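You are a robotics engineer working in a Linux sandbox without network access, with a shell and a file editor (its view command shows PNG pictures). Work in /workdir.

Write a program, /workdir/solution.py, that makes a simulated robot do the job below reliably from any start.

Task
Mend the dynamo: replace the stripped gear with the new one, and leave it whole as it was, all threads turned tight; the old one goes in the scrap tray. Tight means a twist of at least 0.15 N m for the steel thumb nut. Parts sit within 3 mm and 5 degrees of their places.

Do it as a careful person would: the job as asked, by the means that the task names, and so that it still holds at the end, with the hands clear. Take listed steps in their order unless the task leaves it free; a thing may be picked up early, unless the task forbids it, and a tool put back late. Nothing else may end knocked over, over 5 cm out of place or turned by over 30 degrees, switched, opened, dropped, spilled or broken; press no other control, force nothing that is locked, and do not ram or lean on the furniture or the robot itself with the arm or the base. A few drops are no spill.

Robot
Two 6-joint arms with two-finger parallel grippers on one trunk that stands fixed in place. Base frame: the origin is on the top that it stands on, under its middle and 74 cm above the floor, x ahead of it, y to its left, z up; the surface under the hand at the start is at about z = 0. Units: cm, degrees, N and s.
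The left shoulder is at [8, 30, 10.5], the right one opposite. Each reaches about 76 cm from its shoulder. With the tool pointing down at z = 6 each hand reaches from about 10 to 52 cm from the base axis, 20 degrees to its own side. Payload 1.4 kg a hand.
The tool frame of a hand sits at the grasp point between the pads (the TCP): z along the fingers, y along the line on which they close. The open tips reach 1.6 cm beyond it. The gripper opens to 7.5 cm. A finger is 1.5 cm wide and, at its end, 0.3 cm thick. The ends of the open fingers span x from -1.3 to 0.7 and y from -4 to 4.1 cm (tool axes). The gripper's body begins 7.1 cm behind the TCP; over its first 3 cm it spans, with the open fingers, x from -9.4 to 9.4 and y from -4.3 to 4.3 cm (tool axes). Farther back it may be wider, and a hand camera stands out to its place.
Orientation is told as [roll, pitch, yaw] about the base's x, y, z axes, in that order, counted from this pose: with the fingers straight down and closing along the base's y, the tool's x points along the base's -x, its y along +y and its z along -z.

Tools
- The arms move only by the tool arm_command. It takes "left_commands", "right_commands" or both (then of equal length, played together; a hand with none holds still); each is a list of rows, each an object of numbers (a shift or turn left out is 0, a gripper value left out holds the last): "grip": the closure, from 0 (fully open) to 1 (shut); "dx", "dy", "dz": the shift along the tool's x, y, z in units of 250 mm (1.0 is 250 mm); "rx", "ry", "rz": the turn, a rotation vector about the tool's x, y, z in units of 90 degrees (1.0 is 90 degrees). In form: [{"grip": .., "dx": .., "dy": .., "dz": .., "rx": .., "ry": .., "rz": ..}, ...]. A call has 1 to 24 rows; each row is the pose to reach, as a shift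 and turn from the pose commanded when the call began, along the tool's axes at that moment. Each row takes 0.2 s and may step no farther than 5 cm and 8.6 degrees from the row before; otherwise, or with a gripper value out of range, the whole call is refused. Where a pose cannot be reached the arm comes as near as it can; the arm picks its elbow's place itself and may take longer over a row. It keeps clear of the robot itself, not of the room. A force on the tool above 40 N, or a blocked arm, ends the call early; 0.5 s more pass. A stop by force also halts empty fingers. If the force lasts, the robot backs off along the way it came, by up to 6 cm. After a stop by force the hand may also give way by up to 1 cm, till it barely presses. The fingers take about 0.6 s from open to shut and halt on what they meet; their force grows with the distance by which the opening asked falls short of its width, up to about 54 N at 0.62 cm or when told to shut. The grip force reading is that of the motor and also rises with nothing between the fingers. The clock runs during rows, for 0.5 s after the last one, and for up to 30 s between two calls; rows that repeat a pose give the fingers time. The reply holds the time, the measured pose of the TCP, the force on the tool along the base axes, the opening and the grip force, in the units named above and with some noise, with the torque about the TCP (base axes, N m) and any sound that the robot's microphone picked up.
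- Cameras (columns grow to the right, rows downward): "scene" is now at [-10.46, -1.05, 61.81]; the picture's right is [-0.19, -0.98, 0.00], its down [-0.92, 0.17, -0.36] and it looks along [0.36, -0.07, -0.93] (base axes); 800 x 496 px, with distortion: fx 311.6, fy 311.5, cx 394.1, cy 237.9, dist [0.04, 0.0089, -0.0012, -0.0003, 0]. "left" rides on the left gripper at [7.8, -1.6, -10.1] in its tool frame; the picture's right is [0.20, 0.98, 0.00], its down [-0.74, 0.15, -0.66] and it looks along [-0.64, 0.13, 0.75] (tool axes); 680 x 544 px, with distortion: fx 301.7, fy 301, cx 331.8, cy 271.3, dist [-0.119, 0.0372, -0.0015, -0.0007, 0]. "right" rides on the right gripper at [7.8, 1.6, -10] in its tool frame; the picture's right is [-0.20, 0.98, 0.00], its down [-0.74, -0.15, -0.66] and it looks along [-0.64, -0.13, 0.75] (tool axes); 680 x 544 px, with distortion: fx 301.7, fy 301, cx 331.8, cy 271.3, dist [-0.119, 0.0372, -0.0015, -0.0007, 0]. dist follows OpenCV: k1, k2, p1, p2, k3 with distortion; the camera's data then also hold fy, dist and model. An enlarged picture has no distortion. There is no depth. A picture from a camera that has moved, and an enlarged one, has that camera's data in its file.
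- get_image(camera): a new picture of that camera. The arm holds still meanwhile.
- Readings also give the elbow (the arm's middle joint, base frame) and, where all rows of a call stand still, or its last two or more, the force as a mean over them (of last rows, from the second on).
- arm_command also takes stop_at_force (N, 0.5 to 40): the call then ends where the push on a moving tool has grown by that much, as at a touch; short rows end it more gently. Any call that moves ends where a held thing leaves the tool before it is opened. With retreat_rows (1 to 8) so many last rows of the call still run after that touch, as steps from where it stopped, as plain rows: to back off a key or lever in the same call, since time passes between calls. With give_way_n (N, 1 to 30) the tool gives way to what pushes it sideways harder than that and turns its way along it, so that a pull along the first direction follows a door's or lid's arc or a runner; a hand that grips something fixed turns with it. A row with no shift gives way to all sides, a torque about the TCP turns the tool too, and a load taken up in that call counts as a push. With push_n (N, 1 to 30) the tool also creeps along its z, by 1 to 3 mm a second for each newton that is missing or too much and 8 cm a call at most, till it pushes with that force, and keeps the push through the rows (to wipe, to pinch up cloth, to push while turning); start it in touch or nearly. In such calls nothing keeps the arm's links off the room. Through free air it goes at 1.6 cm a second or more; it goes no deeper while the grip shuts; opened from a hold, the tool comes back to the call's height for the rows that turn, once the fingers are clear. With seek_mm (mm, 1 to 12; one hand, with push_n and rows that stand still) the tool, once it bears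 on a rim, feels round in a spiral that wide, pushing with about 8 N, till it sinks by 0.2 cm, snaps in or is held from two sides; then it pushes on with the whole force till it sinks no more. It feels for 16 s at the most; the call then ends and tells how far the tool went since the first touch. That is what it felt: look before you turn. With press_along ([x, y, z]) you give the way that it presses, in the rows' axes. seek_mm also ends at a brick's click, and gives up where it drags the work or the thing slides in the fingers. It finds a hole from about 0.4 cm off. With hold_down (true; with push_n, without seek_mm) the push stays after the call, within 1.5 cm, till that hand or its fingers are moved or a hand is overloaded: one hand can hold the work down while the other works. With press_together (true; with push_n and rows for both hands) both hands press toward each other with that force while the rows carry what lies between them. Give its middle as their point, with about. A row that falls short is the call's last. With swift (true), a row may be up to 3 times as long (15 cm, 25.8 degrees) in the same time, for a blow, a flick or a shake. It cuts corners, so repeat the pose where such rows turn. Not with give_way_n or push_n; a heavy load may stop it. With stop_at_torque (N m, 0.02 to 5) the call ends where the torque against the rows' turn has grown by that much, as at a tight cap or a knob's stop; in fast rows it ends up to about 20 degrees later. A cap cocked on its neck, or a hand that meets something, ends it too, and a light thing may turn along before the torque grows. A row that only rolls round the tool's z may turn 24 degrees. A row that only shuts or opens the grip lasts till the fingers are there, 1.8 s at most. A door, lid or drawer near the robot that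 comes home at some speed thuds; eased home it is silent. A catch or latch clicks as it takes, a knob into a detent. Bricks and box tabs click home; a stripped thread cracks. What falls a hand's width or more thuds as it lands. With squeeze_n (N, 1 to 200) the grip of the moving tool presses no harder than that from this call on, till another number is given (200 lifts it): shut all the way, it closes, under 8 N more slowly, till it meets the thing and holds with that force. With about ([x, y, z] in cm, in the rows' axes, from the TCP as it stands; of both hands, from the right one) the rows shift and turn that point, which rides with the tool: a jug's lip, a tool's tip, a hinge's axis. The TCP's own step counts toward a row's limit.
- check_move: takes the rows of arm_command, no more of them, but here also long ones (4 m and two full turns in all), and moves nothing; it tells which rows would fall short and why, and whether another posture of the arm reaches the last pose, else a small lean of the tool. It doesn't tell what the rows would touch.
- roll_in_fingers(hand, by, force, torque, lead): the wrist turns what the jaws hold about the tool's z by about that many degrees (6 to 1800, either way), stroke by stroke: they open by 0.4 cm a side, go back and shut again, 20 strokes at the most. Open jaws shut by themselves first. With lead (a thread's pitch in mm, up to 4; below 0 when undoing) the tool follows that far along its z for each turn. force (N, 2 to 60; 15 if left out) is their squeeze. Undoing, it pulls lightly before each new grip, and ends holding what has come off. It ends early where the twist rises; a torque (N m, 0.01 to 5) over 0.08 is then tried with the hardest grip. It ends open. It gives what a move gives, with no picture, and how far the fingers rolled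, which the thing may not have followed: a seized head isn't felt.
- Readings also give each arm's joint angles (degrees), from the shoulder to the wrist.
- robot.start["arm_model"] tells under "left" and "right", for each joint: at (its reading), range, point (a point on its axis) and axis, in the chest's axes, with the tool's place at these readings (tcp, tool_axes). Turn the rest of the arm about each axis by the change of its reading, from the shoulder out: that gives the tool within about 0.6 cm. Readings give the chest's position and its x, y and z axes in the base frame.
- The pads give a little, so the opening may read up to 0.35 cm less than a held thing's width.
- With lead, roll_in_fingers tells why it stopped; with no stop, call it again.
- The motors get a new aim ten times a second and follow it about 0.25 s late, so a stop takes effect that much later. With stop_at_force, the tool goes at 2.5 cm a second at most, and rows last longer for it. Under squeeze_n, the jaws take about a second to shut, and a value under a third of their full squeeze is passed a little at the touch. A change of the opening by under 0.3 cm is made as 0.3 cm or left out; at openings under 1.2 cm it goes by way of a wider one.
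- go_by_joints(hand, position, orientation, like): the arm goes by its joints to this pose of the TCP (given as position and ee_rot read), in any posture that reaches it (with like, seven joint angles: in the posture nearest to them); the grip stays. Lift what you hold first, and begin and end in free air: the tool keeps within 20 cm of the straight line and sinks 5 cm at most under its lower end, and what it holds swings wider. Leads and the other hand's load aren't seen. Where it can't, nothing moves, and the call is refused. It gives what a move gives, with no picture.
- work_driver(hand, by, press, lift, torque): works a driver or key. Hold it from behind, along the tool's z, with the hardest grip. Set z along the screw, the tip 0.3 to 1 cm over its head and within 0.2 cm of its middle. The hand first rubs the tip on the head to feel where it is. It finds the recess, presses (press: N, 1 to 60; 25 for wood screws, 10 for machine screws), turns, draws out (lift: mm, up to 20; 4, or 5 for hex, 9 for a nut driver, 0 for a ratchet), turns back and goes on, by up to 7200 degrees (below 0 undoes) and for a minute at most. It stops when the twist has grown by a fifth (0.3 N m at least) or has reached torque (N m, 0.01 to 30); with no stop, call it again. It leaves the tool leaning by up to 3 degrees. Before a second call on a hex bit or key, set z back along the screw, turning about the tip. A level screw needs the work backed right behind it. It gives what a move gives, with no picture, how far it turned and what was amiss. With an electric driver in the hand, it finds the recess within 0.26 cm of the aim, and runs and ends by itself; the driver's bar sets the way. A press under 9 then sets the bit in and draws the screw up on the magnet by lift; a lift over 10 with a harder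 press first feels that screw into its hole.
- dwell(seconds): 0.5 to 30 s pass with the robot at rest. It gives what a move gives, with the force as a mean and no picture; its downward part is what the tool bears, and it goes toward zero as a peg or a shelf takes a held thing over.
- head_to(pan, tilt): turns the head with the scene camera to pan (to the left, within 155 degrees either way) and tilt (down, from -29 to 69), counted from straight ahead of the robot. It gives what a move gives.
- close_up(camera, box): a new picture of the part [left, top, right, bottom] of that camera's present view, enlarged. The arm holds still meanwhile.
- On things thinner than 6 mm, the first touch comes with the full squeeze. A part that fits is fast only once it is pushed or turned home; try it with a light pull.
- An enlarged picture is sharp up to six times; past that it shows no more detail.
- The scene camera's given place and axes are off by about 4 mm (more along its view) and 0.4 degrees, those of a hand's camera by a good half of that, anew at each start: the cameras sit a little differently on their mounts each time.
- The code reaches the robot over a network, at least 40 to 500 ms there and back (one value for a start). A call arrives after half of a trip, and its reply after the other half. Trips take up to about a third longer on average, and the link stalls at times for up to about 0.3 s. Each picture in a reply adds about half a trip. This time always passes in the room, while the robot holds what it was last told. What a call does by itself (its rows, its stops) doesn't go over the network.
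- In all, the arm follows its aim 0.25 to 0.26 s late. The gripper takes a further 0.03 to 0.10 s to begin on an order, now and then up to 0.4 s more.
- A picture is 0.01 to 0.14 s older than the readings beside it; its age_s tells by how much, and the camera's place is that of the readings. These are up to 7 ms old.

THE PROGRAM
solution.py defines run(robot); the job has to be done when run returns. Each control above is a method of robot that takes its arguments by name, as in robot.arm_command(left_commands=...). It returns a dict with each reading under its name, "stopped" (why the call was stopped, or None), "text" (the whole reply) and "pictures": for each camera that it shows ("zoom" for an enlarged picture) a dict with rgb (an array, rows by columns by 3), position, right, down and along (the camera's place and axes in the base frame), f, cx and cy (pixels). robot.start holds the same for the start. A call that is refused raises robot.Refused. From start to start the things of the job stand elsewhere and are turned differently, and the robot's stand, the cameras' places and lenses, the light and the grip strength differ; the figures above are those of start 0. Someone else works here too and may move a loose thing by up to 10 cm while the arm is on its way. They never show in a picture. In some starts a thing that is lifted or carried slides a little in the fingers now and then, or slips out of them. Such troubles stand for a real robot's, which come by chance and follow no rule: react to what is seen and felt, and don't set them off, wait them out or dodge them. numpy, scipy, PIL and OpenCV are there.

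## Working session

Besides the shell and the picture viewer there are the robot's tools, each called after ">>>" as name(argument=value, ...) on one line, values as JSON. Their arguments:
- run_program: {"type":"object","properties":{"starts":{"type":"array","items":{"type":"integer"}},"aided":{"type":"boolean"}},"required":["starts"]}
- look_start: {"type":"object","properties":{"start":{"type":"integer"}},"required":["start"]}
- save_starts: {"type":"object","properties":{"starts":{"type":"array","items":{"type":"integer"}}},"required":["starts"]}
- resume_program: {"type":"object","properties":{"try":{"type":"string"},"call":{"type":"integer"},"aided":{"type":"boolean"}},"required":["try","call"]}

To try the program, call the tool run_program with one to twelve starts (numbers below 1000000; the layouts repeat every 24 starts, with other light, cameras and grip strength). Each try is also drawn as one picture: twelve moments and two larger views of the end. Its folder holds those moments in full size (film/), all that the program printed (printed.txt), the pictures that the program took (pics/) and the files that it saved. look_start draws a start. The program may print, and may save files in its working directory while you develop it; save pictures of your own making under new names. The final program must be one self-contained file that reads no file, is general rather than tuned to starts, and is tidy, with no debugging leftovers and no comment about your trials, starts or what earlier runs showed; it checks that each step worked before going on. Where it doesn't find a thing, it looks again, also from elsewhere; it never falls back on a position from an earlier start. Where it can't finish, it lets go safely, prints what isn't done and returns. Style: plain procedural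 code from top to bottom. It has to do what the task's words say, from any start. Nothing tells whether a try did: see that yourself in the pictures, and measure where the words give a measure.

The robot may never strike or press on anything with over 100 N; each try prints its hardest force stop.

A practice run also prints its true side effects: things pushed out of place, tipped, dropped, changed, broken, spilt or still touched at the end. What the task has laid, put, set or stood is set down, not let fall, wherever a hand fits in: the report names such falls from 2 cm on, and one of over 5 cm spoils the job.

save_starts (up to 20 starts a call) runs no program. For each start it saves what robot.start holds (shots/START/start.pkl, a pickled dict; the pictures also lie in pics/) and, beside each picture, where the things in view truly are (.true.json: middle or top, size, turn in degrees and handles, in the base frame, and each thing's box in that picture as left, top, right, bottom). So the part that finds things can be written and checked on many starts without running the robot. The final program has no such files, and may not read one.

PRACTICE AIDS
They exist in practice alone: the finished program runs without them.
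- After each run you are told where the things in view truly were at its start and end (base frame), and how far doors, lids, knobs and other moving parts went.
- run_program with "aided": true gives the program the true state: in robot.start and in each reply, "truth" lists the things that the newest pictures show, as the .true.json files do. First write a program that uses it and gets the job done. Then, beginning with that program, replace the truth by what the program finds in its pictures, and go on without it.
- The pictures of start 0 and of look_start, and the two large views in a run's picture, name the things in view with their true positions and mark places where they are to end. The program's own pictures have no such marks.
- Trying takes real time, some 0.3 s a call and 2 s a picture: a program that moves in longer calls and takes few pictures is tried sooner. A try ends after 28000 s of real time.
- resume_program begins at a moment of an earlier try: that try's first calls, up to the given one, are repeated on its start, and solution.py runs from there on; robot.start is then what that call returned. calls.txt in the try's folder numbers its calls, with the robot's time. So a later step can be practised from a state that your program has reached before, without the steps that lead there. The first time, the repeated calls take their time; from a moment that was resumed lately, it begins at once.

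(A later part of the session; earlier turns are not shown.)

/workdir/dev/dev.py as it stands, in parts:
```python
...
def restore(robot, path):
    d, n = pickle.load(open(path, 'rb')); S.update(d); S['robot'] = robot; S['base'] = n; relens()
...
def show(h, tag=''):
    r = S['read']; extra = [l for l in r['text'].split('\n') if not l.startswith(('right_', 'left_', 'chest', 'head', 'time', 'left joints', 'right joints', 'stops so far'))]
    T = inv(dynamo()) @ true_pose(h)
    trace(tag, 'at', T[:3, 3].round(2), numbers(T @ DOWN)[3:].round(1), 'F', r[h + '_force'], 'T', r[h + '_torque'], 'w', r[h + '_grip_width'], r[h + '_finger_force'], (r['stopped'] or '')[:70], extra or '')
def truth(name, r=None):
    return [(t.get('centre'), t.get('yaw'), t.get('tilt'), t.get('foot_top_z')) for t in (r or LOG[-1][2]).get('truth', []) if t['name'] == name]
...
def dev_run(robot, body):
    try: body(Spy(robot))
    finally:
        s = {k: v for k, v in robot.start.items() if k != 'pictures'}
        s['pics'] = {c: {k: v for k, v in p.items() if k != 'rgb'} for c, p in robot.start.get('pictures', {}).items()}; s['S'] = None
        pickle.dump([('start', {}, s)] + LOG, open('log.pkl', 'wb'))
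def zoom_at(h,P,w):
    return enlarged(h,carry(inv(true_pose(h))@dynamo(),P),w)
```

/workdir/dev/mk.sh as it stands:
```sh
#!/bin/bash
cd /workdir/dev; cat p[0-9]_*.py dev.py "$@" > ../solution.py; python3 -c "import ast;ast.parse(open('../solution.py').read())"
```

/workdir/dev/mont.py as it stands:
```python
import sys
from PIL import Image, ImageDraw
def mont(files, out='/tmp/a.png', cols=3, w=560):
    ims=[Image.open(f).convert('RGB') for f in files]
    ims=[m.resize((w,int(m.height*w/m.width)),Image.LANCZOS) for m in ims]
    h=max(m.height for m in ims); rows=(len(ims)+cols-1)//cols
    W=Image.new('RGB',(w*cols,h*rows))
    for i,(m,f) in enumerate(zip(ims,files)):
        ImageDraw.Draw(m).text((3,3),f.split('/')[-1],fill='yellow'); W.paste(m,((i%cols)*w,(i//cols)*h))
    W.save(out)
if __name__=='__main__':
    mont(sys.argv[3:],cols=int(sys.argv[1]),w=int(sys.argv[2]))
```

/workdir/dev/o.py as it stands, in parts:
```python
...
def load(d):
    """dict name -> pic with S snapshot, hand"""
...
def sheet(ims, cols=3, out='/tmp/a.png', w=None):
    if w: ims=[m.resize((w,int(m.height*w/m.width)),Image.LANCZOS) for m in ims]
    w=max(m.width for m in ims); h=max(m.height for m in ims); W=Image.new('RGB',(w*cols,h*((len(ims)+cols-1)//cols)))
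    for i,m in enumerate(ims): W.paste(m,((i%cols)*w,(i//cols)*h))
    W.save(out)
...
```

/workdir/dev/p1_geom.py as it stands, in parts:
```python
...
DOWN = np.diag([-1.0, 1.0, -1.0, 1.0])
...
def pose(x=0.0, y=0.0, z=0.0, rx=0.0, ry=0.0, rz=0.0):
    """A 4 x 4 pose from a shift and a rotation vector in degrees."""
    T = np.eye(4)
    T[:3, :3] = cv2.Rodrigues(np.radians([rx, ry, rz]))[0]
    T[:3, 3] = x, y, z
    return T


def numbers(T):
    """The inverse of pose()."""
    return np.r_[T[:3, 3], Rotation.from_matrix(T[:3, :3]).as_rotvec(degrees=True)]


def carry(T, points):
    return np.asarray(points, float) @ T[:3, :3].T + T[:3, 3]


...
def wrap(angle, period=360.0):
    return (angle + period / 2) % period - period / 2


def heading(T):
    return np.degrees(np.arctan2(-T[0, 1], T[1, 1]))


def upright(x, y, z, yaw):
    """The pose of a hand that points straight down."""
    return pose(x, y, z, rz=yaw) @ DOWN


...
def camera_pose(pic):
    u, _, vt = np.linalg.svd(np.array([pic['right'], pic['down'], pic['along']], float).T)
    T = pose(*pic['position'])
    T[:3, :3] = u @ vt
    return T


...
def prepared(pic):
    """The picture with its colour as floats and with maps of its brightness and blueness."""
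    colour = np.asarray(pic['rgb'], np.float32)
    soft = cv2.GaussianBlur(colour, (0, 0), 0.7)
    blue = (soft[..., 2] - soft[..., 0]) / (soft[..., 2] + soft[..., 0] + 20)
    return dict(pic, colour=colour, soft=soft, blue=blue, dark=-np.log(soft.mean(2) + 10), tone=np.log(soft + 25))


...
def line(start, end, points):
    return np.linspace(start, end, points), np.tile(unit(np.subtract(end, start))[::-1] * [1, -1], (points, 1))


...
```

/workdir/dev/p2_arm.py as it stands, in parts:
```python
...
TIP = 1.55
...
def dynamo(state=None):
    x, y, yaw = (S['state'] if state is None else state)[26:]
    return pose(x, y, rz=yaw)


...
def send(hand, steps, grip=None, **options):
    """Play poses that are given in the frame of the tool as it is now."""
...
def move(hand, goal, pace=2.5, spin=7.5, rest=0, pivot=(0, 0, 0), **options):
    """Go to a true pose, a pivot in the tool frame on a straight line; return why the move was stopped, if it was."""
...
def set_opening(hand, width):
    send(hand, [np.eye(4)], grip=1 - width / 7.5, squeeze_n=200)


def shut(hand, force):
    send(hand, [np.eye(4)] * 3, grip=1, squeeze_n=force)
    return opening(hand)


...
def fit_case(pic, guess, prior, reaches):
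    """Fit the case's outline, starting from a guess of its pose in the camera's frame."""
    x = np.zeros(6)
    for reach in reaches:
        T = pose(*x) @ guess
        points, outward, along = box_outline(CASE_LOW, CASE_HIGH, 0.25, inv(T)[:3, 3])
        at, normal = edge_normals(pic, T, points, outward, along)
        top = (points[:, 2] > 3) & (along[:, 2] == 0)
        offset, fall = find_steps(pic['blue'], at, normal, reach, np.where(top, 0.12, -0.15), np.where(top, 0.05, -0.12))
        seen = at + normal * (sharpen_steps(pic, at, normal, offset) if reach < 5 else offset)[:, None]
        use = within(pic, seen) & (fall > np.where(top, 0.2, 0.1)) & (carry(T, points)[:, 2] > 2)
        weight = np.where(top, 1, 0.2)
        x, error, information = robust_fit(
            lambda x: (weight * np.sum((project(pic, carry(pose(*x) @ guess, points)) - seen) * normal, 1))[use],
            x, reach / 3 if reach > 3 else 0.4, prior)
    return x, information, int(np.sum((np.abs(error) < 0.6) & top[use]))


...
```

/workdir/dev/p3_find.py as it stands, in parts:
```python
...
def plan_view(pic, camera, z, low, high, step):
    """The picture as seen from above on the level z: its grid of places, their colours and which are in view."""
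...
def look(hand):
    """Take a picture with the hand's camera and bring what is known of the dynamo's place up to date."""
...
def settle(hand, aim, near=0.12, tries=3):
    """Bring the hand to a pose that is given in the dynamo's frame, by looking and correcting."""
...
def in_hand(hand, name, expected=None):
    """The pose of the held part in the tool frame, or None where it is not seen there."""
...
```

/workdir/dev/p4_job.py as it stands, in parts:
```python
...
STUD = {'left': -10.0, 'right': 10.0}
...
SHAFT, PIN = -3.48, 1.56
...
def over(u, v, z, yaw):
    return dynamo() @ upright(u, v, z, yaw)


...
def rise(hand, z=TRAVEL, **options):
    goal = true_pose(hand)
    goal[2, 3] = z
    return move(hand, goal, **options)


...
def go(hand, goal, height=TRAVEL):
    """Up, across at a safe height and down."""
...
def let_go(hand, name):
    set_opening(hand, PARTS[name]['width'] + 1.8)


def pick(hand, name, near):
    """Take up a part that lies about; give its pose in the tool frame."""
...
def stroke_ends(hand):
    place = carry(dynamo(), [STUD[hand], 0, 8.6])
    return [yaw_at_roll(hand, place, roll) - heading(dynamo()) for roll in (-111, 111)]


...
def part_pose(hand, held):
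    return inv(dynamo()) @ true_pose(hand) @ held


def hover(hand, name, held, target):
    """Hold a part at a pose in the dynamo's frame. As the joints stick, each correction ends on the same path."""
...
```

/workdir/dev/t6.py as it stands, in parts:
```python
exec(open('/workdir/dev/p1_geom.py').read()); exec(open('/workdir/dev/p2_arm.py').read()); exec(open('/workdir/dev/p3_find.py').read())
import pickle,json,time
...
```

```bash
cd /workdir; cat runs/021_start0/printed.txt | cut -c1-230 | head -90
```

```text
[422 767s w136] spot nut 0.72 0.81 [20.12 14.97  3.8   0.    0.    0.  ] [20.13 14.92  3.8   0.   -0.02 -0.  ]
[424 769s w138] closely nut 0.98 [20.19 14.92  3.8   0.23 -0.15 -0.  ]
[426 774s w140] lower 0.02 
[427 776s w142] gripped at [-10.06   3.95   5.69] [-0.   0.3 90. ] F [-0.9, 0.8, 0.2] T [-0.03, -0.04, -0.01] w 2.43 21.0  
[429 778s w144] in hand nut 1 0.89 [ -0.13   0.07   0.12   0.33  -0.13 -12.44]
[432 782s w148] in hand nut 1 0.88 [ -0.13   0.07   0.13   0.34  -0.15 -12.44]
[436 786s w154]   hover [[-0.03, -0.11, 0.07]] [0.  0.1 0.1]
[438 789s w157]   hover [[-0.07, -0.04, -0.07]] [ 0.1  0.1 -0. ]
[440 792s w161]   hover [[0.05, -0.0, 0.05]] [-0.2  0.2  0.1]
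[441 794s w163] lower 0.28 stopped in row 4 (left hand): the force on the tool changed 
[441 794s w163] lowered at [-10.1    0.2    8.95] [ -0.6  -0.4 148.3] F [0.4, -0.4, 1.4] T [0.1, 0.09, -0.02] w 2.43 21.1 stopped in row 4 (left hand): the force on the tool changed by as much ["stopped in row 4 (left hand): the f
[442 794s w165] case left 77 surprise 3.6 [-0.08  0.02  0.04 -0.12 -0.06 -0.12]
[ -9.99  -0.04   7.13  -0.37   0.06 135.83] [([17.1, 14.1, 7.8], -19.0, 0, [7.0, 8.5])]
[443 798s w169] turn at [-9.94  0.12  8.89] [-0.2 -0.2 86.4] F [0.5, 3.2, 6.2] T [0.01, 0.12, 0.07] w 2.43 21.4  
[-10.03  -0.05   7.09   0.     0.04  74.29] [([17.1, 14.1, 7.8], -80.0, 0, [7.0, 8.5])]
[445 801s w175] turn at [-9.86 -0.    8.93] [-0.1  0.3 24.5] F [2.4, -0.8, 6.1] T [0.05, 0.14, 0.01] w 2.43 21.2  
[-10.12  -0.01   7.06   0.33   0.63  12.19] [([17.1, 14.1, 7.7], -142.0, 0, [7.0, 8.5])]
[447 805s w180] turn at [-9.99 -0.05  8.78] [ -0.2   0.1 -37. ] F [1.2, -2.1, 7.6] T [0.06, -0.05, 0.09] w 2.43 21.2  
[-10.09   0.05   6.99   0.02  -0.16 -49.41] [([17.1, 14.1, 7.7], 156.0, 0, [7.0, 8.4])]
[449 808s w186] turn at [-10.17  -0.     8.69] [ -0.3   1.  -98.8] F [0.0, -0.9, 3.7] T [-0.19, 0.05, 0.04] w 2.43 22.0  
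[  -9.98    0.09    6.99   -0.02    0.39 -111.36] [([17.1, 14.1, 7.7], 94.0, 0, [7.0, 8.4])]
CHECKPOINT started_left call 450
[453 814s w192]   settle [-0.1  -0.04 -0.16  0.26 -0.26 -0.1 ]
nut [([17.1, 14.1, 7.7], 94.0, 0, [7.0, 8.4])] [([19.3, 4.3, 3.6], -77.0, 0, [0.0, 7.1])]
[455 823s w202] stroke 0 w 2.43 at [-10.05  -0.24   8.79] [ -0.4  -0.2 -98.7] F [1.3, -2.0, -0.6] T [-0.01, -0.06, 0.08] w 2.43 21.4  
[458 828s w206] case left 77 surprise 3.7 [ 0.08 -0.1  -0.11  0.15  1.12 -0.46]
[458 828s w206]   settle [ 0.31  0.47  0.13 -0.52  0.39 -1.39]
[460 830s w208]   settle [ 0.05 -0.03 -0.02 -0.22 -0.13  0.02]
nut [([16.7, 14.0, 7.6], -153.0, 0, [6.9, 8.4])] [([19.1, 4.3, 3.6], -76.0, 0, [0.0, 7.1])]
[462 839s w218] stroke 1 w 2.46 at [-9.98  0.05  8.83] [ -0.1   0.3 -98.7] F [-0.5, -2.5, 0.3] T [-0.28, -0.11, 0.07] w 2.46 21.7  
[465 844s w222]   settle [-0.06 -0.    0.03 -0.15 -0.54 -0.64]
nut [([16.7, 14.0, 7.6], -40.0, 0, [6.8, 8.3])] [([19.1, 4.3, 3.6], -76.0, 0, [0.0, 7.1])]
[467 853s w233] stroke 2 w 2.43 at [-9.98  0.11  8.76] [  0.4   0.3 -98.7] F [-1.9, 0.4, 0.7] T [-0.04, 0.01, 0.02] w 2.43 25.9  
[470 858s w238]   settle [-0.07 -0.05  0.    0.22 -0.59 -0.22]
nut [([16.7, 14.0, 7.5], 75.0, 0, [6.8, 8.2])] [([19.1, 4.3, 3.6], -76.0, 0, [0.0, 7.1])]
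[472 867s w249] stroke 3 w 2.43 at [-9.94  0.05  8.67] [  0.3   0.2 -98.9] F [1.9, -3.4, 1.0] T [-0.04, 0.11, 0.04] w 2.43 21.0  
[475 872s w254]   settle [ 0.04 -0.03 -0.04  0.51  0.11 -0.11]
nut [([16.7, 14.0, 7.4], -172.0, 0, [6.7, 8.2])] [([19.1, 4.3, 3.6], -76.0, 0, [0.0, 7.1])]
[477 882s w265] stroke 4 w 2.43 at [-10.01   0.01   8.57] [ -0.2  -0.  -98.7] F [-1.1, -2.7, 0.1] T [-0.3, -0.05, 0.08] w 2.43 21.6  
[480 887s w271]   settle [-0.01  0.07 -0.02  0.28  0.12 -0.46]
nut [([16.7, 14.0, 7.4], -59.0, 0, [6.6, 8.1])] [([19.1, 4.3, 3.6], -76.0, 0, [0.0, 7.1])]
[482 896s w284] stroke 5 w 2.46 at [-9.94  0.02  8.56] [  0.2   0.4 -98.6] F [2.1, -2.3, -0.1] T [0.09, 0.11, 0.03] w 2.46 21.5  
[485 901s w290]   settle [-0.06  0.05  0.03 -0.17 -0.33 -0.05]
nut [([16.7, 14.0, 7.3], 57.0, 0, [6.6, 8.0])] [([19.1, 4.3, 3.6], -76.0, 0, [0.0, 7.1])]
[487 910s w303] stroke 6 w 2.43 at [-9.99  0.06  8.46] [  0.2   0.3 -98.8] F [1.5, 0.6, 0.3] T [-0.2, -0.13, -0.04] w 2.43 26.6  
[490 915s w309]   settle [-0.03 -0.06  0.01  0.21 -0.3  -0.34]
nut [([16.7, 14.0, 7.2], 170.0, 0, [6.5, 8.0])] [([19.1, 4.3, 3.6], -76.0, 0, [0.0, 7.1])]
[493 928s w330] stroke 7 w 2.43 at [-10.02  -0.14   8.42] [ -0.1  -0.6 -98.7] F [-3.1, 2.2, 0.5] T [-0.2, -0.05, 0.14] w 2.46 22.1  
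[496 934s w336]   settle [ 0.05  0.13  0.05 -0.37  0.26 -0.16]
nut [([16.7, 14.0, 7.2], -38.0, 0, [6.4, 7.9])] [([19.1, 4.3, 3.6], -76.0, 0, [0.0, 7.1])]
[499 940s w342] stroke 8 w 2.43 at [-10.1    0.11   8.37] [  0.5  -0.5 133.8] F [1.8, -1.7, 0.6] T [0.14, 0.03, -0.13] w 2.43 26.4 stopped in row 3 (left hand): the torque grew by the amount asked; the ['stopped in row 3 (left han
[-0.05, -0.06, -0.07]
[501 943s w346] open at [-10.07   0.12   8.38] [  0.4  -0.6 134.5] F [2.1, -1.1, 0.0] T [-0.01, -0.01, -0.01] w 4.22 0.1  
nut [([16.7, 14.0, 7.2], -43.0, 0, [6.4, 7.9])] [([19.1, 4.3, 3.6], -76.0, 0, [0.0, 7.1])]
CHECKPOINT tight_left call 504
[509 956s w356] spot nut 0.66 0.9 [24.35 -4.81  3.8   0.    0.    0.  ] [24.27 -4.66  3.8  -0.01 -0.01  0.  ]
[511 958s w358] closely nut 1.0 [24.33 -4.65  3.8   0.49  0.22 -0.  ]
[513 963s w360] lower 0.02 
[514 965s w362] gripped at [10.06  3.82  5.76] [ 0.2 -0.3 89.7] F [1.4, 2.3, 2.7] T [-0.06, 0.03, 0.0] w 2.46 21.1  
[516 967s w365] in hand nut 1 0.86 [ -0.2   -0.03   0.01   0.3    0.67 -13.42]
[519 974s w372] in hand nut 1 0.89 [ -0.22  -0.02   0.04   0.29   0.98 -13.4 ]
[523 979s w378]   hover [[-0.05, 0.05, 0.07]] [-0.3  0.2  0. ]
[525 982s w381]   hover [[-0.04, -0.05, -0.03]] [0.  0.1 0. ]
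[527 984s w386]   hover [[0.13, 0.04, -0.04]] [0.2 0.1 0.2]
[529 987s w390]   hover [[-0.14, 0.01, 0.01]] [-0.4 -0.1 -0. ]
[531 990s w393]   hover [[0.02, 0.0, 0.02]] [ 0.  -0.   0.1]
[532 992s w396] lower 0.35 stopped in row 4 (right hand): the force on the tool changed
[532 992s w396] lowered at [10.11 -0.27  9.09] [  -1.1   -0.4 -102.6] F [-1.2, -0.6, 1.5] T [0.01, 0.01, -0.03] w 2.46 20.9 stopped in row 4 (right hand): the force on the tool changed by as muc ["stopped in row 4 (right hand): th
[  10.12   -0.      7.17    0.14   -0.04 -115.9 ] [([21.3, -5.4, 7.8], 136.0, 0, [7.0, 8.5])]
[534 995s w401] turn at [ 9.9  -0.14  8.98] [  -0.9    0.5 -161.5] F [-2.0, -3.1, 5.5] T [-0.07, 0.15, 0.02] w 2.46 21.0  
[  10.09    0.      7.05    0.73    0.36 -174.4 ] [([21.3, -5.4, 7.8], 78.0, 0, [7.0, 8.5])]
[536 999s w408] turn at [9.92 0.06 8.9 ] [  0.3  -0.7 137.6] F [-2.1, -2.9, 5.5] T [0.01, 0.04, 0.1] w 2.46 22.0  
[537 999s w409] case right 37 surprise 3.1 [-0.03 -0.07  0.06  0.13  0.04  0.59]
[537 999s w409] case right 38 surprise 2.2 [ 0.02 -0.14  0.   -0.07 -0.13  0.58]
[537 999s w409] case right 38 surprise 2.2 [ 0.02 -0.15  0.01 -0.08 -0.12  0.59]
Traceback (most recent call last):
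  File "solution.py", line 995, in run
    def run(robot): dev_run(robot,body)
                    ~~~~~~~^^^^^^^^^^^^
  File "solution.py", line 956, in dev_run
    try: body(Spy(robot))
         ~~~~^^^^^^^^^^^^
  File "solution.py", line 979, in body
    move(h,dynamo()@pose(u,0,z,rz=yaw+base)@inv(held),pivot=held[:3,3],push_n=4); show(h,'turn'); look(h); print(numbers(part_pose(h,held)).round(2),nut_truth(h))
                                                                                                  ~~~~^^^
  File "solution.py", line 552, in look
```

```bash
cd /workdir/dev; ls ../runs/021_start0/pics/*right.png | tail -4; rm -f /tmp/a.png; python3 mont.py 2 680 $(ls ../runs/021_start0/pics/*right.png | tail -4)
```

```text
../runs/021_start0/pics/595_right.png
../runs/021_start0/pics/597_right.png
../runs/021_start0/pics/599_right.png
../runs/021_start0/pics/601_right.png
```

View /tmp/a.png

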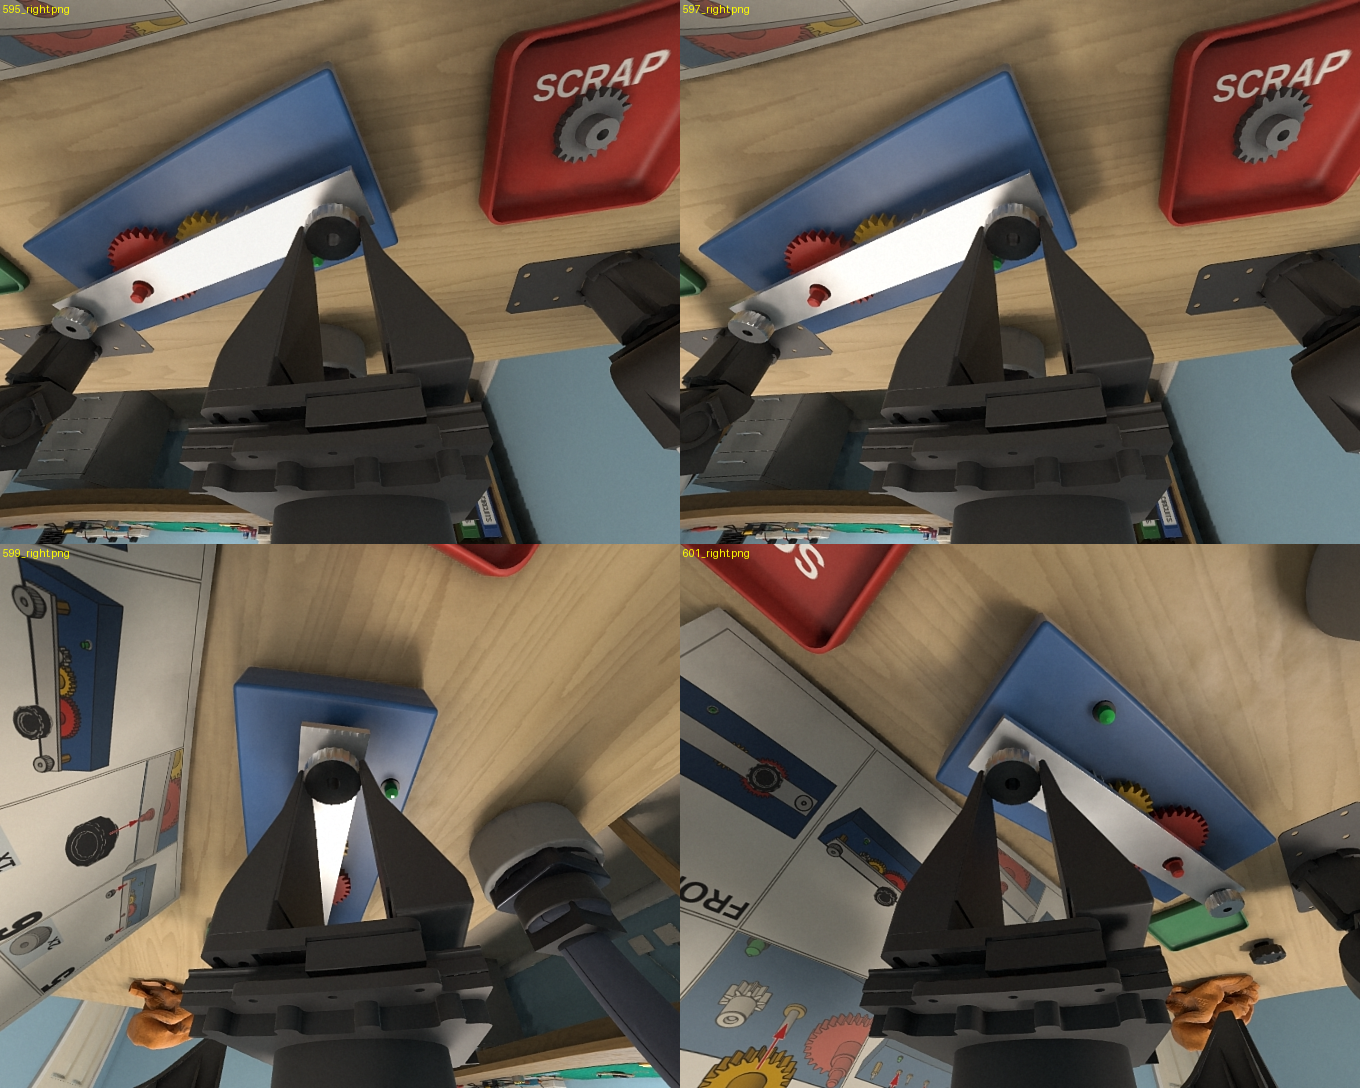

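```bash
cd /workdir/dev; cat > t14.py <<'E'
exec(open('/workdir/dev/o.py').read())
ims=[]
for s in (14,6,1,18):
    st=pickle.load(open(f'/workdir/shots/{s}/start.pkl','rb'))
    f=sorted(glob.glob(f'/workdir/shots/{s}/**/*scene.true.json',recursive=True)); d=json.load(open(f[0])); d=d if isinstance(d,list) else d.get('things',d)
    print([t for t in d if 'leaf' in t['name']])
    pic=prepared(st['pictures']['scene']); pic['name']=str(s)
    g,col,seen=plan_view(pic,camera_pose(pic),0,(0,-35),(50,65),0.1)
    m=Image.fromarray(np.uint8(col*seen[...,None])[::-1,::-1]); dr=ImageDraw.Draw(m)
    for x in range(0,50,5): dr.line([0,500-x*10,1000,500-x*10],fill=(0,255,255) if x%10==0 else (0,120,120)); dr.text((2,500-x*10-12),str(x),fill='yellow')
    for y in range(-30,65,10): dr.text((1000-(y+35)*10,485),str(y),fill='yellow')
    ims.append(m)
sheet(ims,2,w=800)
E
rm -f /tmp/a.png; python3 t14.py
```

```text
[{'name': 'dynamo leaflet', 'centre': [40.6, 6.9, 13.3], 'size': [42.0, 19.3, 26.5], 'yaw': -89.0, 'tilt': 0, 'foot_top_z': [0.0, 26.5], 'box': [186, 51, 436, 230]}]
[{'name': 'dynamo leaflet', 'centre': [40.1, 0.8, 13.3], 'size': [42.0, 19.3, 26.5], 'yaw': -90.0, 'tilt': 0, 'foot_top_z': [0.0, 26.5], 'box': [276, 66, 568, 265]}]
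[{'name': 'dynamo leaflet', 'centre': [39.6, 11.8, 13.3], 'size': [42.0, 19.3, 26.5], 'yaw': -89.0, 'tilt': 0, 'foot_top_z': [0.0, 26.5], 'box': [220, -3, 508, 205]}]
[{'name': 'dynamo leaflet', 'centre': [38.5, -1.2, 13.3], 'size': [42.0, 19.3, 26.5], 'yaw': -89.0, 'tilt': 0, 'foot_top_z': [0.0, 26.5], 'box': [209, -11, 470, 190]}]
```

View /tmp/a.png

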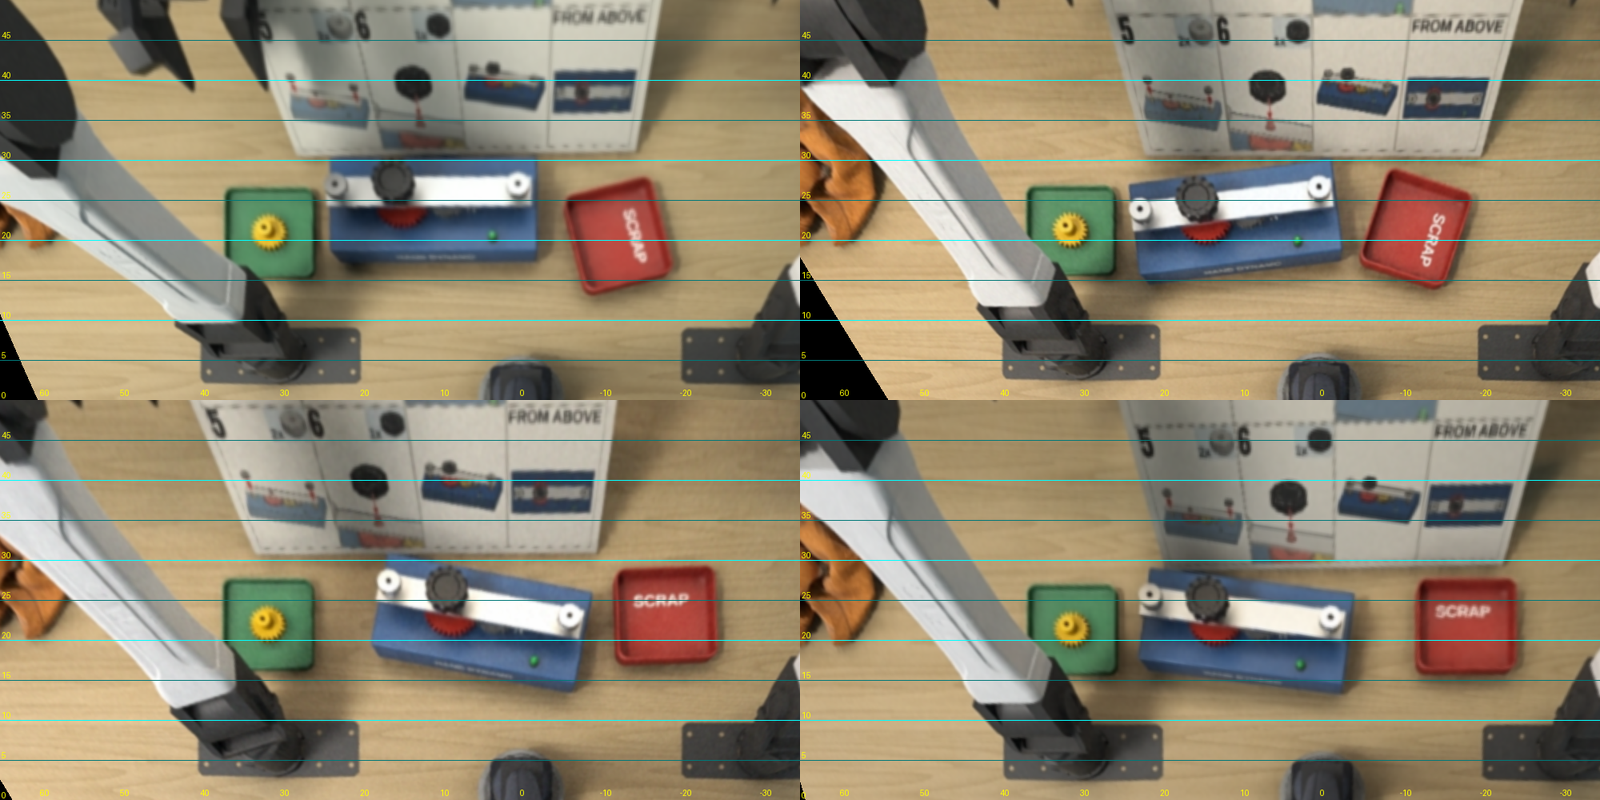

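```bash
cd /workdir/dev; cat e10.py e11.py e12.py; grep -n "knob\|pull\|lift" ../runs/013_start0/printed.txt | cut -c1-250 | head -30; sed -n 1,40p ../runs/013_start0/printed.txt | cut -c1-200; nproc; free -g
```

```text
def body(robot):
    begin(robot)
    S['state'][26:]=spot_dynamo(prepared(robot.start['pictures']['scene']))
    S['cover'][26:,26:]=np.diag([.7,.7,1])**2
    h='right'; wake(h); move(h,rest_pose(h))
    h='left'; wake(h)
    set_opening(h,6.2)
    aim=upright(SHAFT,0,7.3+TIP,0); move(h,over(SHAFT,0,11,0)); pic=look(h); zoom_tool(h,pic,(0,0,3),w=160); move(h,dynamo()@aim,pace=1); settle(h,aim,near=0.1,tries=2)
    shut(h,40); show(h); rise(h,10.5,pace=0.3); pic=look(h); zoom_tool(h,pic,w=180); rise(h); show(h); pic=look(h); zoom_tool(h,pic,(0,0,4),w=180)
    move(h,upright(18,30,TRAVEL,0)); move(h,upright(15,47,TRAVEL,40)); picture(h)
    set_down(h,upright(15,47,0.6+TIP,40)); set_opening(h,6.5); rise(h,6); picture(h); rise(h); picture(h); print(truth('hand knob'))
    move(h,rest_pose(h))
    checkpoint('knob')
    for h in ('left','right'):
        undo_nut(h); u=STUD[h]
        print(truth('steel thumb nut'),truth('dynamo case'))
        rise(h,11,pace=0.5); loosen_dynamo(0.1,0.5)
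        yaw=90
        move(h,over(u,3.7,11,yaw)); pic=look(h); zoom_tool(h,pic,w=113)
        set_down(h,over(u,3.7,4.2+TIP,yaw)); set_opening(h,4.6); rise(h,8); pic=look(h); zoom_tool(h,pic,(0,0,3),w=130); rise(h); look(h)
        print(truth('steel thumb nut'),truth('dynamo case'))
        move(h,rest_pose(h))
        checkpoint('nut_'+h)
def run(robot): dev_run(robot,body)
def body(robot):
    restore_log(robot,'/workdir/runs/013_start0',93)
    for h in ('left','right'):
        undo_nut(h,0.549 if h=='left' else 0); u=STUD[h]
        print(truth('steel thumb nut'),truth('dynamo case'))
        rise(h,11,pace=0.5); loosen_dynamo(0.1,0.5)
        checkpoint('off_'+h)
        yaw=90
        move(h,over(u,3.7,11,yaw)); pic=look(h); zoom_tool(h,pic,w=113)
        set_down(h,over(u,3.7,4.2+TIP,yaw)); set_opening(h,4.6); rise(h,8); pic=look(h); zoom_tool(h,pic,(0,0,3),w=130); rise(h); look(h)
        print(truth('steel thumb nut'),truth('dynamo case'))
        move(h,rest_pose(h))
        checkpoint('nut_'+h)
def run(robot): dev_run(robot,body)
def zoom_at(h,pic,P,w):
    return enlarged(h,pic,project(pic,carry(inv(hand_camera(h,pic))@dynamo(),P)),w)
def body(robot):
    restore(robot,'/workdir/runs/014_start0/ck_nut_right.pkl')
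    h='left'
    set_opening(h,5)
    move(h,over(-3,0,TRAVEL,0)); look(h); move(h,over(0,0,10,0)); pic=look(h); zoom_at(h,pic,(-3.5,0,6.8),113)
    aim=upright(0,0,5.85+TIP,0); move(h,dynamo()@aim,pace=1); settle(h,aim)
    shut(h,40); show(h,'shut'); pic=look(h); show(h); zoom_at(h,pic,(-3.5,0,6.8),113); zoom_at(h,pic,(10,0,6.8),113)
    for z in (8.2,9.0,9.8):
        move(h,over(0,0,z,0),pace=0.3); pic=look(h); show(h,'lift'); print(truth('cover bar'),truth('dynamo case'))
    zoom_at(h,pic,(-3.5,0,7.8),130); zoom_at(h,pic,(10,0,7.8),113)
    rise(h,11); checkpoint('bar_up')
    move(h,upright(24,28,11,-30)); move(h,upright(26,42,11,0)); picture(h); print(truth('cover bar'))
    set_down(h,upright(26,42,TIP,0)); show(h); picture(h); set_opening(h,5); rise(h,6); picture(h); rise(h); picture(h); print(truth('cover bar'))
    move(h,rest_pose(h)); pic=picture(h); print(truth('new gear'))
    move(h,upright(21,31,6,0)); pic=picture(h); zoom_tool(h,pic,(0,0,4.5),130); move(h,rest_pose(h))
    for u,z,yaw in ((1.5,TRAVEL,0),(6,11,0),(1.5,10,90)):
        move(h,over(u,0,z,yaw)); pic=look(h); zoom_at(h,pic,(1.5,0,5),200); zoom_at(h,pic,(-3.5,0,6),130)
    move(h,rest_pose(h))
    checkpoint('bar_off')
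def run(robot): dev_run(robot,body)
14:CHECKPOINT knob call 43
44:[94 193s w301] pulled at [-9.9   0.11  9.19] [ -0.5  -0.  147.8] F [-1.3, -0.6, -7.7] T [-0.04, 0.18, -0.04] w 2.43 21.2 None []
102:[166 350s w581] pulled at [9.82 0.69 9.49] [   1.     1.7 -102.3] F [2.4, -4.1, -1.1] T [0.06, 0.02, -0.02] w 0.0 24.6 None ['stops so far: 1, the hardest at 40 N']
[3 4s w7] mount True
[5 8s w12]  at [ 9.89  0.28 12.69] [ -2.8  -0.6 161.7] F [-2.4, -4.9, -3.0] T [0.05, 0.02, -0.08] w 7.5 0.1 None []
[7 11s w17]  at [ 5.42  0.25 13.05] [   0.2   -2.3 -155.1] F [1.4, 0.8, 0.9] T [0.01, 0.02, -0.01] w 7.5 0.1 None []
[9 13s w21]  at [ 6.84 -0.05 12.96] [  -0.1   -1.3 -179. ] F [-1.8, -2.0, -0.7] T [-0.02, 0.02, 0.06] w 7.5 0.0 None []
[13 21s w31] mount True
[15 26s w35]  at [-9.92 -0.44 13.27] [  0.9   1.2 -16.8] F [-1.2, 4.1, -2.5] T [0.05, 0.0, -0.03] w 7.5 0.1 None []
[17 28s w40]  at [-4.89 -0.16 12.93] [ 0.   0.2 24.5] F [-0.7, 1.8, -1.8] T [0.01, -0.01, -0.03] w 7.5 0.2 None []
[19 31s w44]  at [-6.91  0.07 13.01] [0.1 0.  0.5] F [1.3, -3.9, 1.2] T [0.0, -0.04, -0.01] w 7.5 0.1 None []
[25 37s w54]   settle [ 0.1  -0.01  0.18 -0.11 -0.31 -0.17]
[26 40s w59]  at [-3.41 -0.07  8.95] [-0.1  0.5 -0.3] F [0.3, -1.0, 0.2] T [0.0, 0.0, -0.01] w 4.45 36.7 None []
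[30 44s w68]  at [-3.37 -0.07 12.44] [-0.2  0.5 -0.3] F [0.1, 0.2, -2.3] T [-0.04, -0.02, -0.02] w 4.45 36.6 None []
[37 57s w89] set down stopped in row 10 (left hand): the force on the tool changed by as much as was asked; the commanded pose now lies on the row's line, as far along as the tool got 0.17
[([15.3, 47.1, 1.1], 41.0, 0, [0.0, 2.3])]
CHECKPOINT knob call 43
[44 66s w101] ends -99.2870898270642 147.66872394378686
[48 71s w109]   settle [ 0.03 -0.07  0.16  0.    0.06 -0.04]
[49 75s w113] shut at [-9.96 -0.01  8.53] [  0.2  -0.3 -99.5] F [-0.2, 0.1, -0.3] T [0.0, -0.06, -0.01] w 2.43 21.8 None []
[50 80s w124] turned at [-9.9  -0.07  8.5 ] [ -0.7  -0.2 147.6] F [0.3, -0.5, 0.7] T [-0.04, 0.05, -0.09] w 2.43 21.4 None []
[53 86s w131]   settle [ 0.07  0.03 -0.11 -0.42  0.04  0.14]
[54 90s w135] shut at [-9.97 -0.14  8.38] [ -0.1   0.2 -99.6] F [1.1, 2.0, 0.0] T [-0.12, 0.06, -0.01] w 2.43 21.5 None []
[55 95s w149] turned at [-9.94 -0.03  8.49] [ -0.8   0.4 147.4] F [0.7, -2.1, -3.1] T [-0.13, -0.15, -0.06] w 2.43 21.4 None []
[58 101s w157]   settle [-0.05  0.07  0.08 -0.43  0.01  0.97]
[60 103s w159]   settle [-0.05  0.05 -0.04 -0.11  0.02  0.01]
[61 106s w162] shut at [-9.97  0.04  8.51] [  0.   -0.1 -99.6] F [1.4, -2.6, 1.2] T [0.19, 0.05, 0.03] w 2.46 21.1 None []
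[62 112s w175] turned at [-9.83 -0.13  8.6 ] [ -0.6   0.2 147.5] F [3.1, -2.7, -0.9] T [-0.02, -0.05, -0.06] w 2.46 20.4 None []
[65 118s w183]   settle [ 0.08  0.16 -0.04 -0.62 -0.33  0.2 ]
[67 120s w186]   settle [-0.1   0.11  0.02  0.   -0.21 -0.18]
[68 123s w189] shut at [-10.01   0.14   8.6 ] [  0.4  -0.2 -99.5] F [-1.3, -2.7, 1.2] T [0.2, -0.08, -0.01] w 2.45 21.4 None []
[69 129s w199] turned at [-9.81 -0.13  8.72] [ -0.4   0.6 147.3] F [2.5, -2.4, -1.9] T [-0.03, -0.03, -0.05] w 2.45 21.6 None []
[72 134s w205]   settle [-0.    0.08 -0.03 -0.46 -0.28  0.59]
[74 136s w208]   settle [-0.02  0.05 -0.03 -0.22 -0.3  -0.29]
[75 139s w212] shut at [-9.97  0.05  8.64] [  0.2  -0.2 -99.8] F [0.4, -2.3, -0.1] T [0.15, 0.07, 0.06] w 2.43 26.5 None []
[76 145s w229] turned at [-9.87 -0.1   8.73] [ -0.6   0.3 147.5] F [-0.5, 0.9, -5.3] T [-0.14, -0.02, -0.04] w 2.43 26.7 None []
[79 151s w235]   settle [ 0.03  0.1   0.01 -0.19 -0.28  0.36]
[81 153s w239]   settle [-0.03  0.09 -0.   -0.23 -0.28 -0.04]
[82 156s w242] shut at [-9.99  0.02  8.78] [  0.2  -0.  -99.5] F [-0.6, 0.6, 0.4] T [0.1, -0.04, -0.04] w 2.43 21.0 None []
[83 162s w257] turned at [-9.87 -0.09  8.86] [ -0.1   0.4 147.4] F [2.7, -1.9, -0.5] T [-0.06, -0.02, -0.03] w 2.43 20.7 None []
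[86 168s w263]   settle [-0.02  0.07 -0.06 -0.22 -0.18  0.01]
[87 171s w267] shut at [-9.99  0.02  8.74] [  0.3   0.1 -99.3] F [-0.6, 1.9, -0.2] T [-0.08, 0.06, -0.06] w 2.46 21.0 None []
[88 177s w278] turned at [-9.86 -0.06  8.85] [ -0.8   0.6 147.4] F [2.3, -3.0, -0.6] T [-0.05, -0.19, -0.07] w 2.46 21.4 None []
2
               total        used        free      shared  buff/cache   available
Mem:               3           0           3           0           0           3
Swap:              0           0           0
```

```bash
cd /workdir/dev; python3 - <<'E'
s=open('p2_arm.py').read()
s=s.replace("int(np.sum((np.abs(error) < 0.6) & top[use]))","int(np.sum((np.abs(error) < 0.6) * np.where(top[use], 1, 0.5)))")
open('p2_arm.py','w').write(s)
E
cat > e18.py <<'E'
def body(robot):
    restore(robot,'/workdir/runs/021_start0/ck_tight_left.pkl')
    def nut_truth(h):
        return [x for x in truth('steel thumb nut') if np.linalg.norm(np.array(x[0][:2])-carry(dynamo(),[STUD[h],0,0])[:2])<3]
    h='left'
    held=pick(h,'knob',pose(15.0,46.8,0,rz=41))
    go(h,over(SHAFT,0,11.5,0),11.5); held=in_hand(h,'knob',held); look(h)
    base=heading(DOWN@held)
    hover(h,'knob',held,pose(SHAFT,0,7.8,rz=base+wrap(-base,30)))
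    z=zoom_at(h,(SHAFT,0,8),8)
    for k in range(9):
        send(h,[pose(z=0.1),pose(z=0.2),pose(z=0.2),pose(z=0.2)]); show(h,'down'); look(h); print(numbers(part_pose(h,held)).round(2),truth('hand knob'))
    send(h,[np.eye(4)]*8,push_n=25); show(h,'push'); look(h); print(numbers(part_pose(h,held)).round(2),truth('hand knob'),truth('large gear'))
    held=in_hand(h,'knob',held)
    for k in range(6):
        send(h,[pose(z=-0.1),pose(z=-0.2),pose(z=-0.2),pose(z=-0.2)]); show(h,'up'); look(h); print(numbers(part_pose(h,held)).round(2),truth('hand knob'),truth('dynamo case'))
    send(h,[np.eye(4)]*12,push_n=25); show(h,'push'); look(h); print(numbers(part_pose(h,held)).round(2),truth('hand knob'),truth('large gear'))
    let_go(h,'knob'); rise(h); look(h); print(truth('hand knob'))
    u=-10; first,last=stroke_ends(h); set_opening(h,4.2)
    go(h,over(u,0,11,20)); aim=upright(u,0,6.85+TIP,20); move(h,dynamo()@aim); settle(h,aim); print(shut(h,200)); show(h)
    for step in [-3]*12+[3]*16:
        send(h,[pose(rz=-step)]*3); look(h); show(h,f'{step}'); print('      ',nut_truth(h),truth('dynamo case'))
def run(robot): dev_run(robot,body)
E
./mk.sh e18.py
```

```text
(no output)
```

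>>> resume_program(try="runs/021_start0", call=504, aided=true)

```text
start 0: the program ran to its end; ended at 1094 s after 121 calls; force stops 0; side effects: dynamo nut0 is still touched; picture: runs/022_start0/film.png
truly, at the start (base frame, cm): dynamo case middle [19.1, 4.2, 3.6], turned -77.0 degrees; large gear middle [18.4, 7.7, 5.7], turned -77.0 degrees; new gear middle [21.0, 31.0, 1.3], turned 90.0 degrees; cover bar middle [19.1, 4.2, 6.2], turned -77.0 degrees; steel thumb nut middle [16.9, 14.0, 7.2], turned -77.0 degrees; steel thumb nut middle [21.3, -5.5, 7.2], turned -77.0 degrees; hand knob middle [18.4, 7.7, 7.8], turned -77.0 degrees; stripped gear middle [19.6, 2.8, 4.9], turned -68.0 degrees; scrap tray inside top [21.4, -21.1, 0.4], turned -90.0 degrees; spares tray middle [21.0, 31.0, 0.6], turned -90.0 degrees; scrap tray middle [21.4, -21.1, 1.2], turned -90.0 degrees; dynamo leaflet middle [39.5, 0.1, 13.3], turned -91.0 degrees; tape measure middle [65.0, -43.0, 3.3], turned -70.0 degrees; offcut bin middle [62.0, -58.0, 6.3], turned -90.0 degrees; orange t-shirt middle [28.9, 64.7, 3.1], its own corners (two of the hem, then the upper outer ends) [[32.1, 65.8, 0.9], [29.5, 66.5, 0.1], [23.1, 73.3, 0.1], [31.6, 54.7, 0.2]], the middle of its top edge [24.5, 63.0, 0.2], 21% lying open; magnifying glass middle [63.0, 66.0, 0.9], turned -65.0 degrees
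truly, at the end (base frame, cm): dynamo case middle [19.1, 4.3, 3.6], turned -76.0 degrees; large gear middle [18.2, 7.7, 5.7], turned -76.0 degrees; new gear middle [19.4, 2.8, 4.9], turned -31.0 degrees; cover bar middle [19.1, 4.2, 6.2], turned -76.0 degrees; steel thumb nut middle [16.7, 14.0, 7.2], turned -30.0 degrees; steel thumb nut middle [25.0, -4.6, 4.5], turned -30.0 degrees; hand knob middle [18.2, 7.7, 7.8], turned -106.0 degrees; stripped gear middle [21.4, -21.4, 1.3], turned -170.0 degrees; scrap tray inside top [21.4, -21.1, 0.4], turned -90.0 degrees; scrap tray middle [21.4, -21.1, 1.2], turned -90.0 degrees; spares tray middle [21.0, 31.0, 0.6], turned -90.0 degrees; dynamo leaflet middle [39.5, 0.1, 13.3], turned -91.0 degrees
8.28] [-0.3 -0.4 -4.4] F [-2.1, -1.8, -1.0] T [-0.02, -0.26, -0.52] w 2.4 54.0  
       [([16.7, 14.0, 7.2], -62.0, 0, [6.4, 7.9])] [([19.1, 4.3, 3.6], -76.0, 0, [0.0, 7.1])]
[605 1072s w395] 3 at [-10.07  -0.05   8.27] [-0.3 -0.4 -1.8] F [-1.8, 1.3, 0.5] T [-0.03, 0.1, -0.54] w 2.4 53.4  
       [([16.7, 14.0, 7.2], -61.0, 0, [6.4, 7.9])] [([19.1, 4.3, 3.6], -76.0, 0, [0.0, 7.1])]
[607 1074s w400] 3 at [-10.07  -0.06   8.26] [-0.1 -0.4  1.4] F [1.5, -0.6, 1.8] T [-0.07, 0.18, -0.43] w 2.4 53.8  
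       [([16.7, 14.0, 7.2], -58.0, 0, [6.4, 7.9])] [([19.1, 4.3, 3.6], -76.0, 0, [0.0, 7.1])]
[609 1076s w405] 3 at [-10.06  -0.05   8.27] [-0.3 -0.3  5.1] F [-1.8, -2.3, -0.1] T [0.09, -0.32, -0.42] w 2.4 54.7  
       [([16.7, 14.0, 7.2], -55.0, 0, [6.4, 7.9])] [([19.1, 4.3, 3.6], -76.0, 0, [0.0, 7.1])]
[611 1078s w410] 3 at [-10.06  -0.06   8.27] [-0.1 -0.2  7.9] F [-1.2, 2.5, -0.3] T [-0.11, 0.13, -0.41] w 2.4 54.0  
       [([16.7, 14.0, 7.2], -52.0, 0, [6.4, 7.9])] [([19.1, 4.3, 3.6], -76.0, 0, [0.0, 7.1])]
[613 1080s w415] 3 at [-10.07  -0.06   8.27] [-0.1 -0.4 11.5] F [-0.4, -2.5, 1.5] T [0.04, -0.17, -0.33] w 2.4 54.3  
       [([16.7, 14.0, 7.2], -49.0, 0, [6.4, 7.9])] [([19.1, 4.3, 3.6], -76.0, 0, [0.0, 7.1])]
[615 1082s w420] 3 at [-10.08  -0.06   8.28] [-0.1 -0.5 14.7] F [-0.2, -2.2, 1.2] T [0.08, 0.03, -0.3] w 2.4 54.4  
       [([16.7, 14.0, 7.2], -46.0, 0, [6.4, 7.9])] [([19.1, 4.3, 3.6], -76.0, 0, [0.0, 7.1])]
[617 1084s w425] 3 at [-10.07  -0.06   8.27] [ 0.  -0.5 18. ] F [-0.7, -2.9, 0.8] T [0.13, -0.22, -0.28] w 2.4 53.8  
       [([16.7, 14.0, 7.2], -43.0, 0, [6.4, 7.9])] [([19.1, 4.3, 3.6], -76.0, 0, [0.0, 7.1])]
[619 1087s w429] 3 at [-10.06  -0.07   8.27] [ 0.2 -0.4 21.1] F [-1.6, 2.3, -0.7] T [-0.19, 0.07, -0.25] w 2.4 53.6  
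       [([16.7, 14.0, 7.2], -39.0, 0, [6.4, 7.9])] [([19.1, 4.3, 3.6], -76.0, 0, [0.0, 7.1])]
[621 1089s w434] 3 at [-10.05  -0.07   8.27] [ 0.2 -0.4 24.9] F [-0.3, -2.5, 1.0] T [0.13, -0.12, -0.13] w 2.4 53.9  
       [([16.7, 14.0, 7.2], -36.0, 0, [6.4, 7.9])] [([19.1, 4.3, 3.6], -76.0, 0, [0.0, 7.1])]
[623 1091s w439] 3 at [-10.04  -0.07   8.27] [ 0.1 -0.3 28. ] F [-1.4, -1.6, 0.1] T [0.04, -0.2, -0.1] w 2.4 54.0  
       [([16.7, 14.0, 7.2], -33.0, 0, [6.4, 7.9])] [([19.1, 4.3, 3.6], -76.0, 0, [0.0, 7.1])]
[625 1093s w444] 3 at [-10.03  -0.07   8.26] [ 0.3 -0.3 30.7] F [-1.0, 1.4, 0.0] T [-0.19, 0.01, -0.14] w 2.4 53.6  
       [([16.7, 14.0, 7.2], -30.0, 0, [6.4, 7.9])] [([19.1, 4.3, 3.6], -76.0, 0, [0.0, 7.1])]
```

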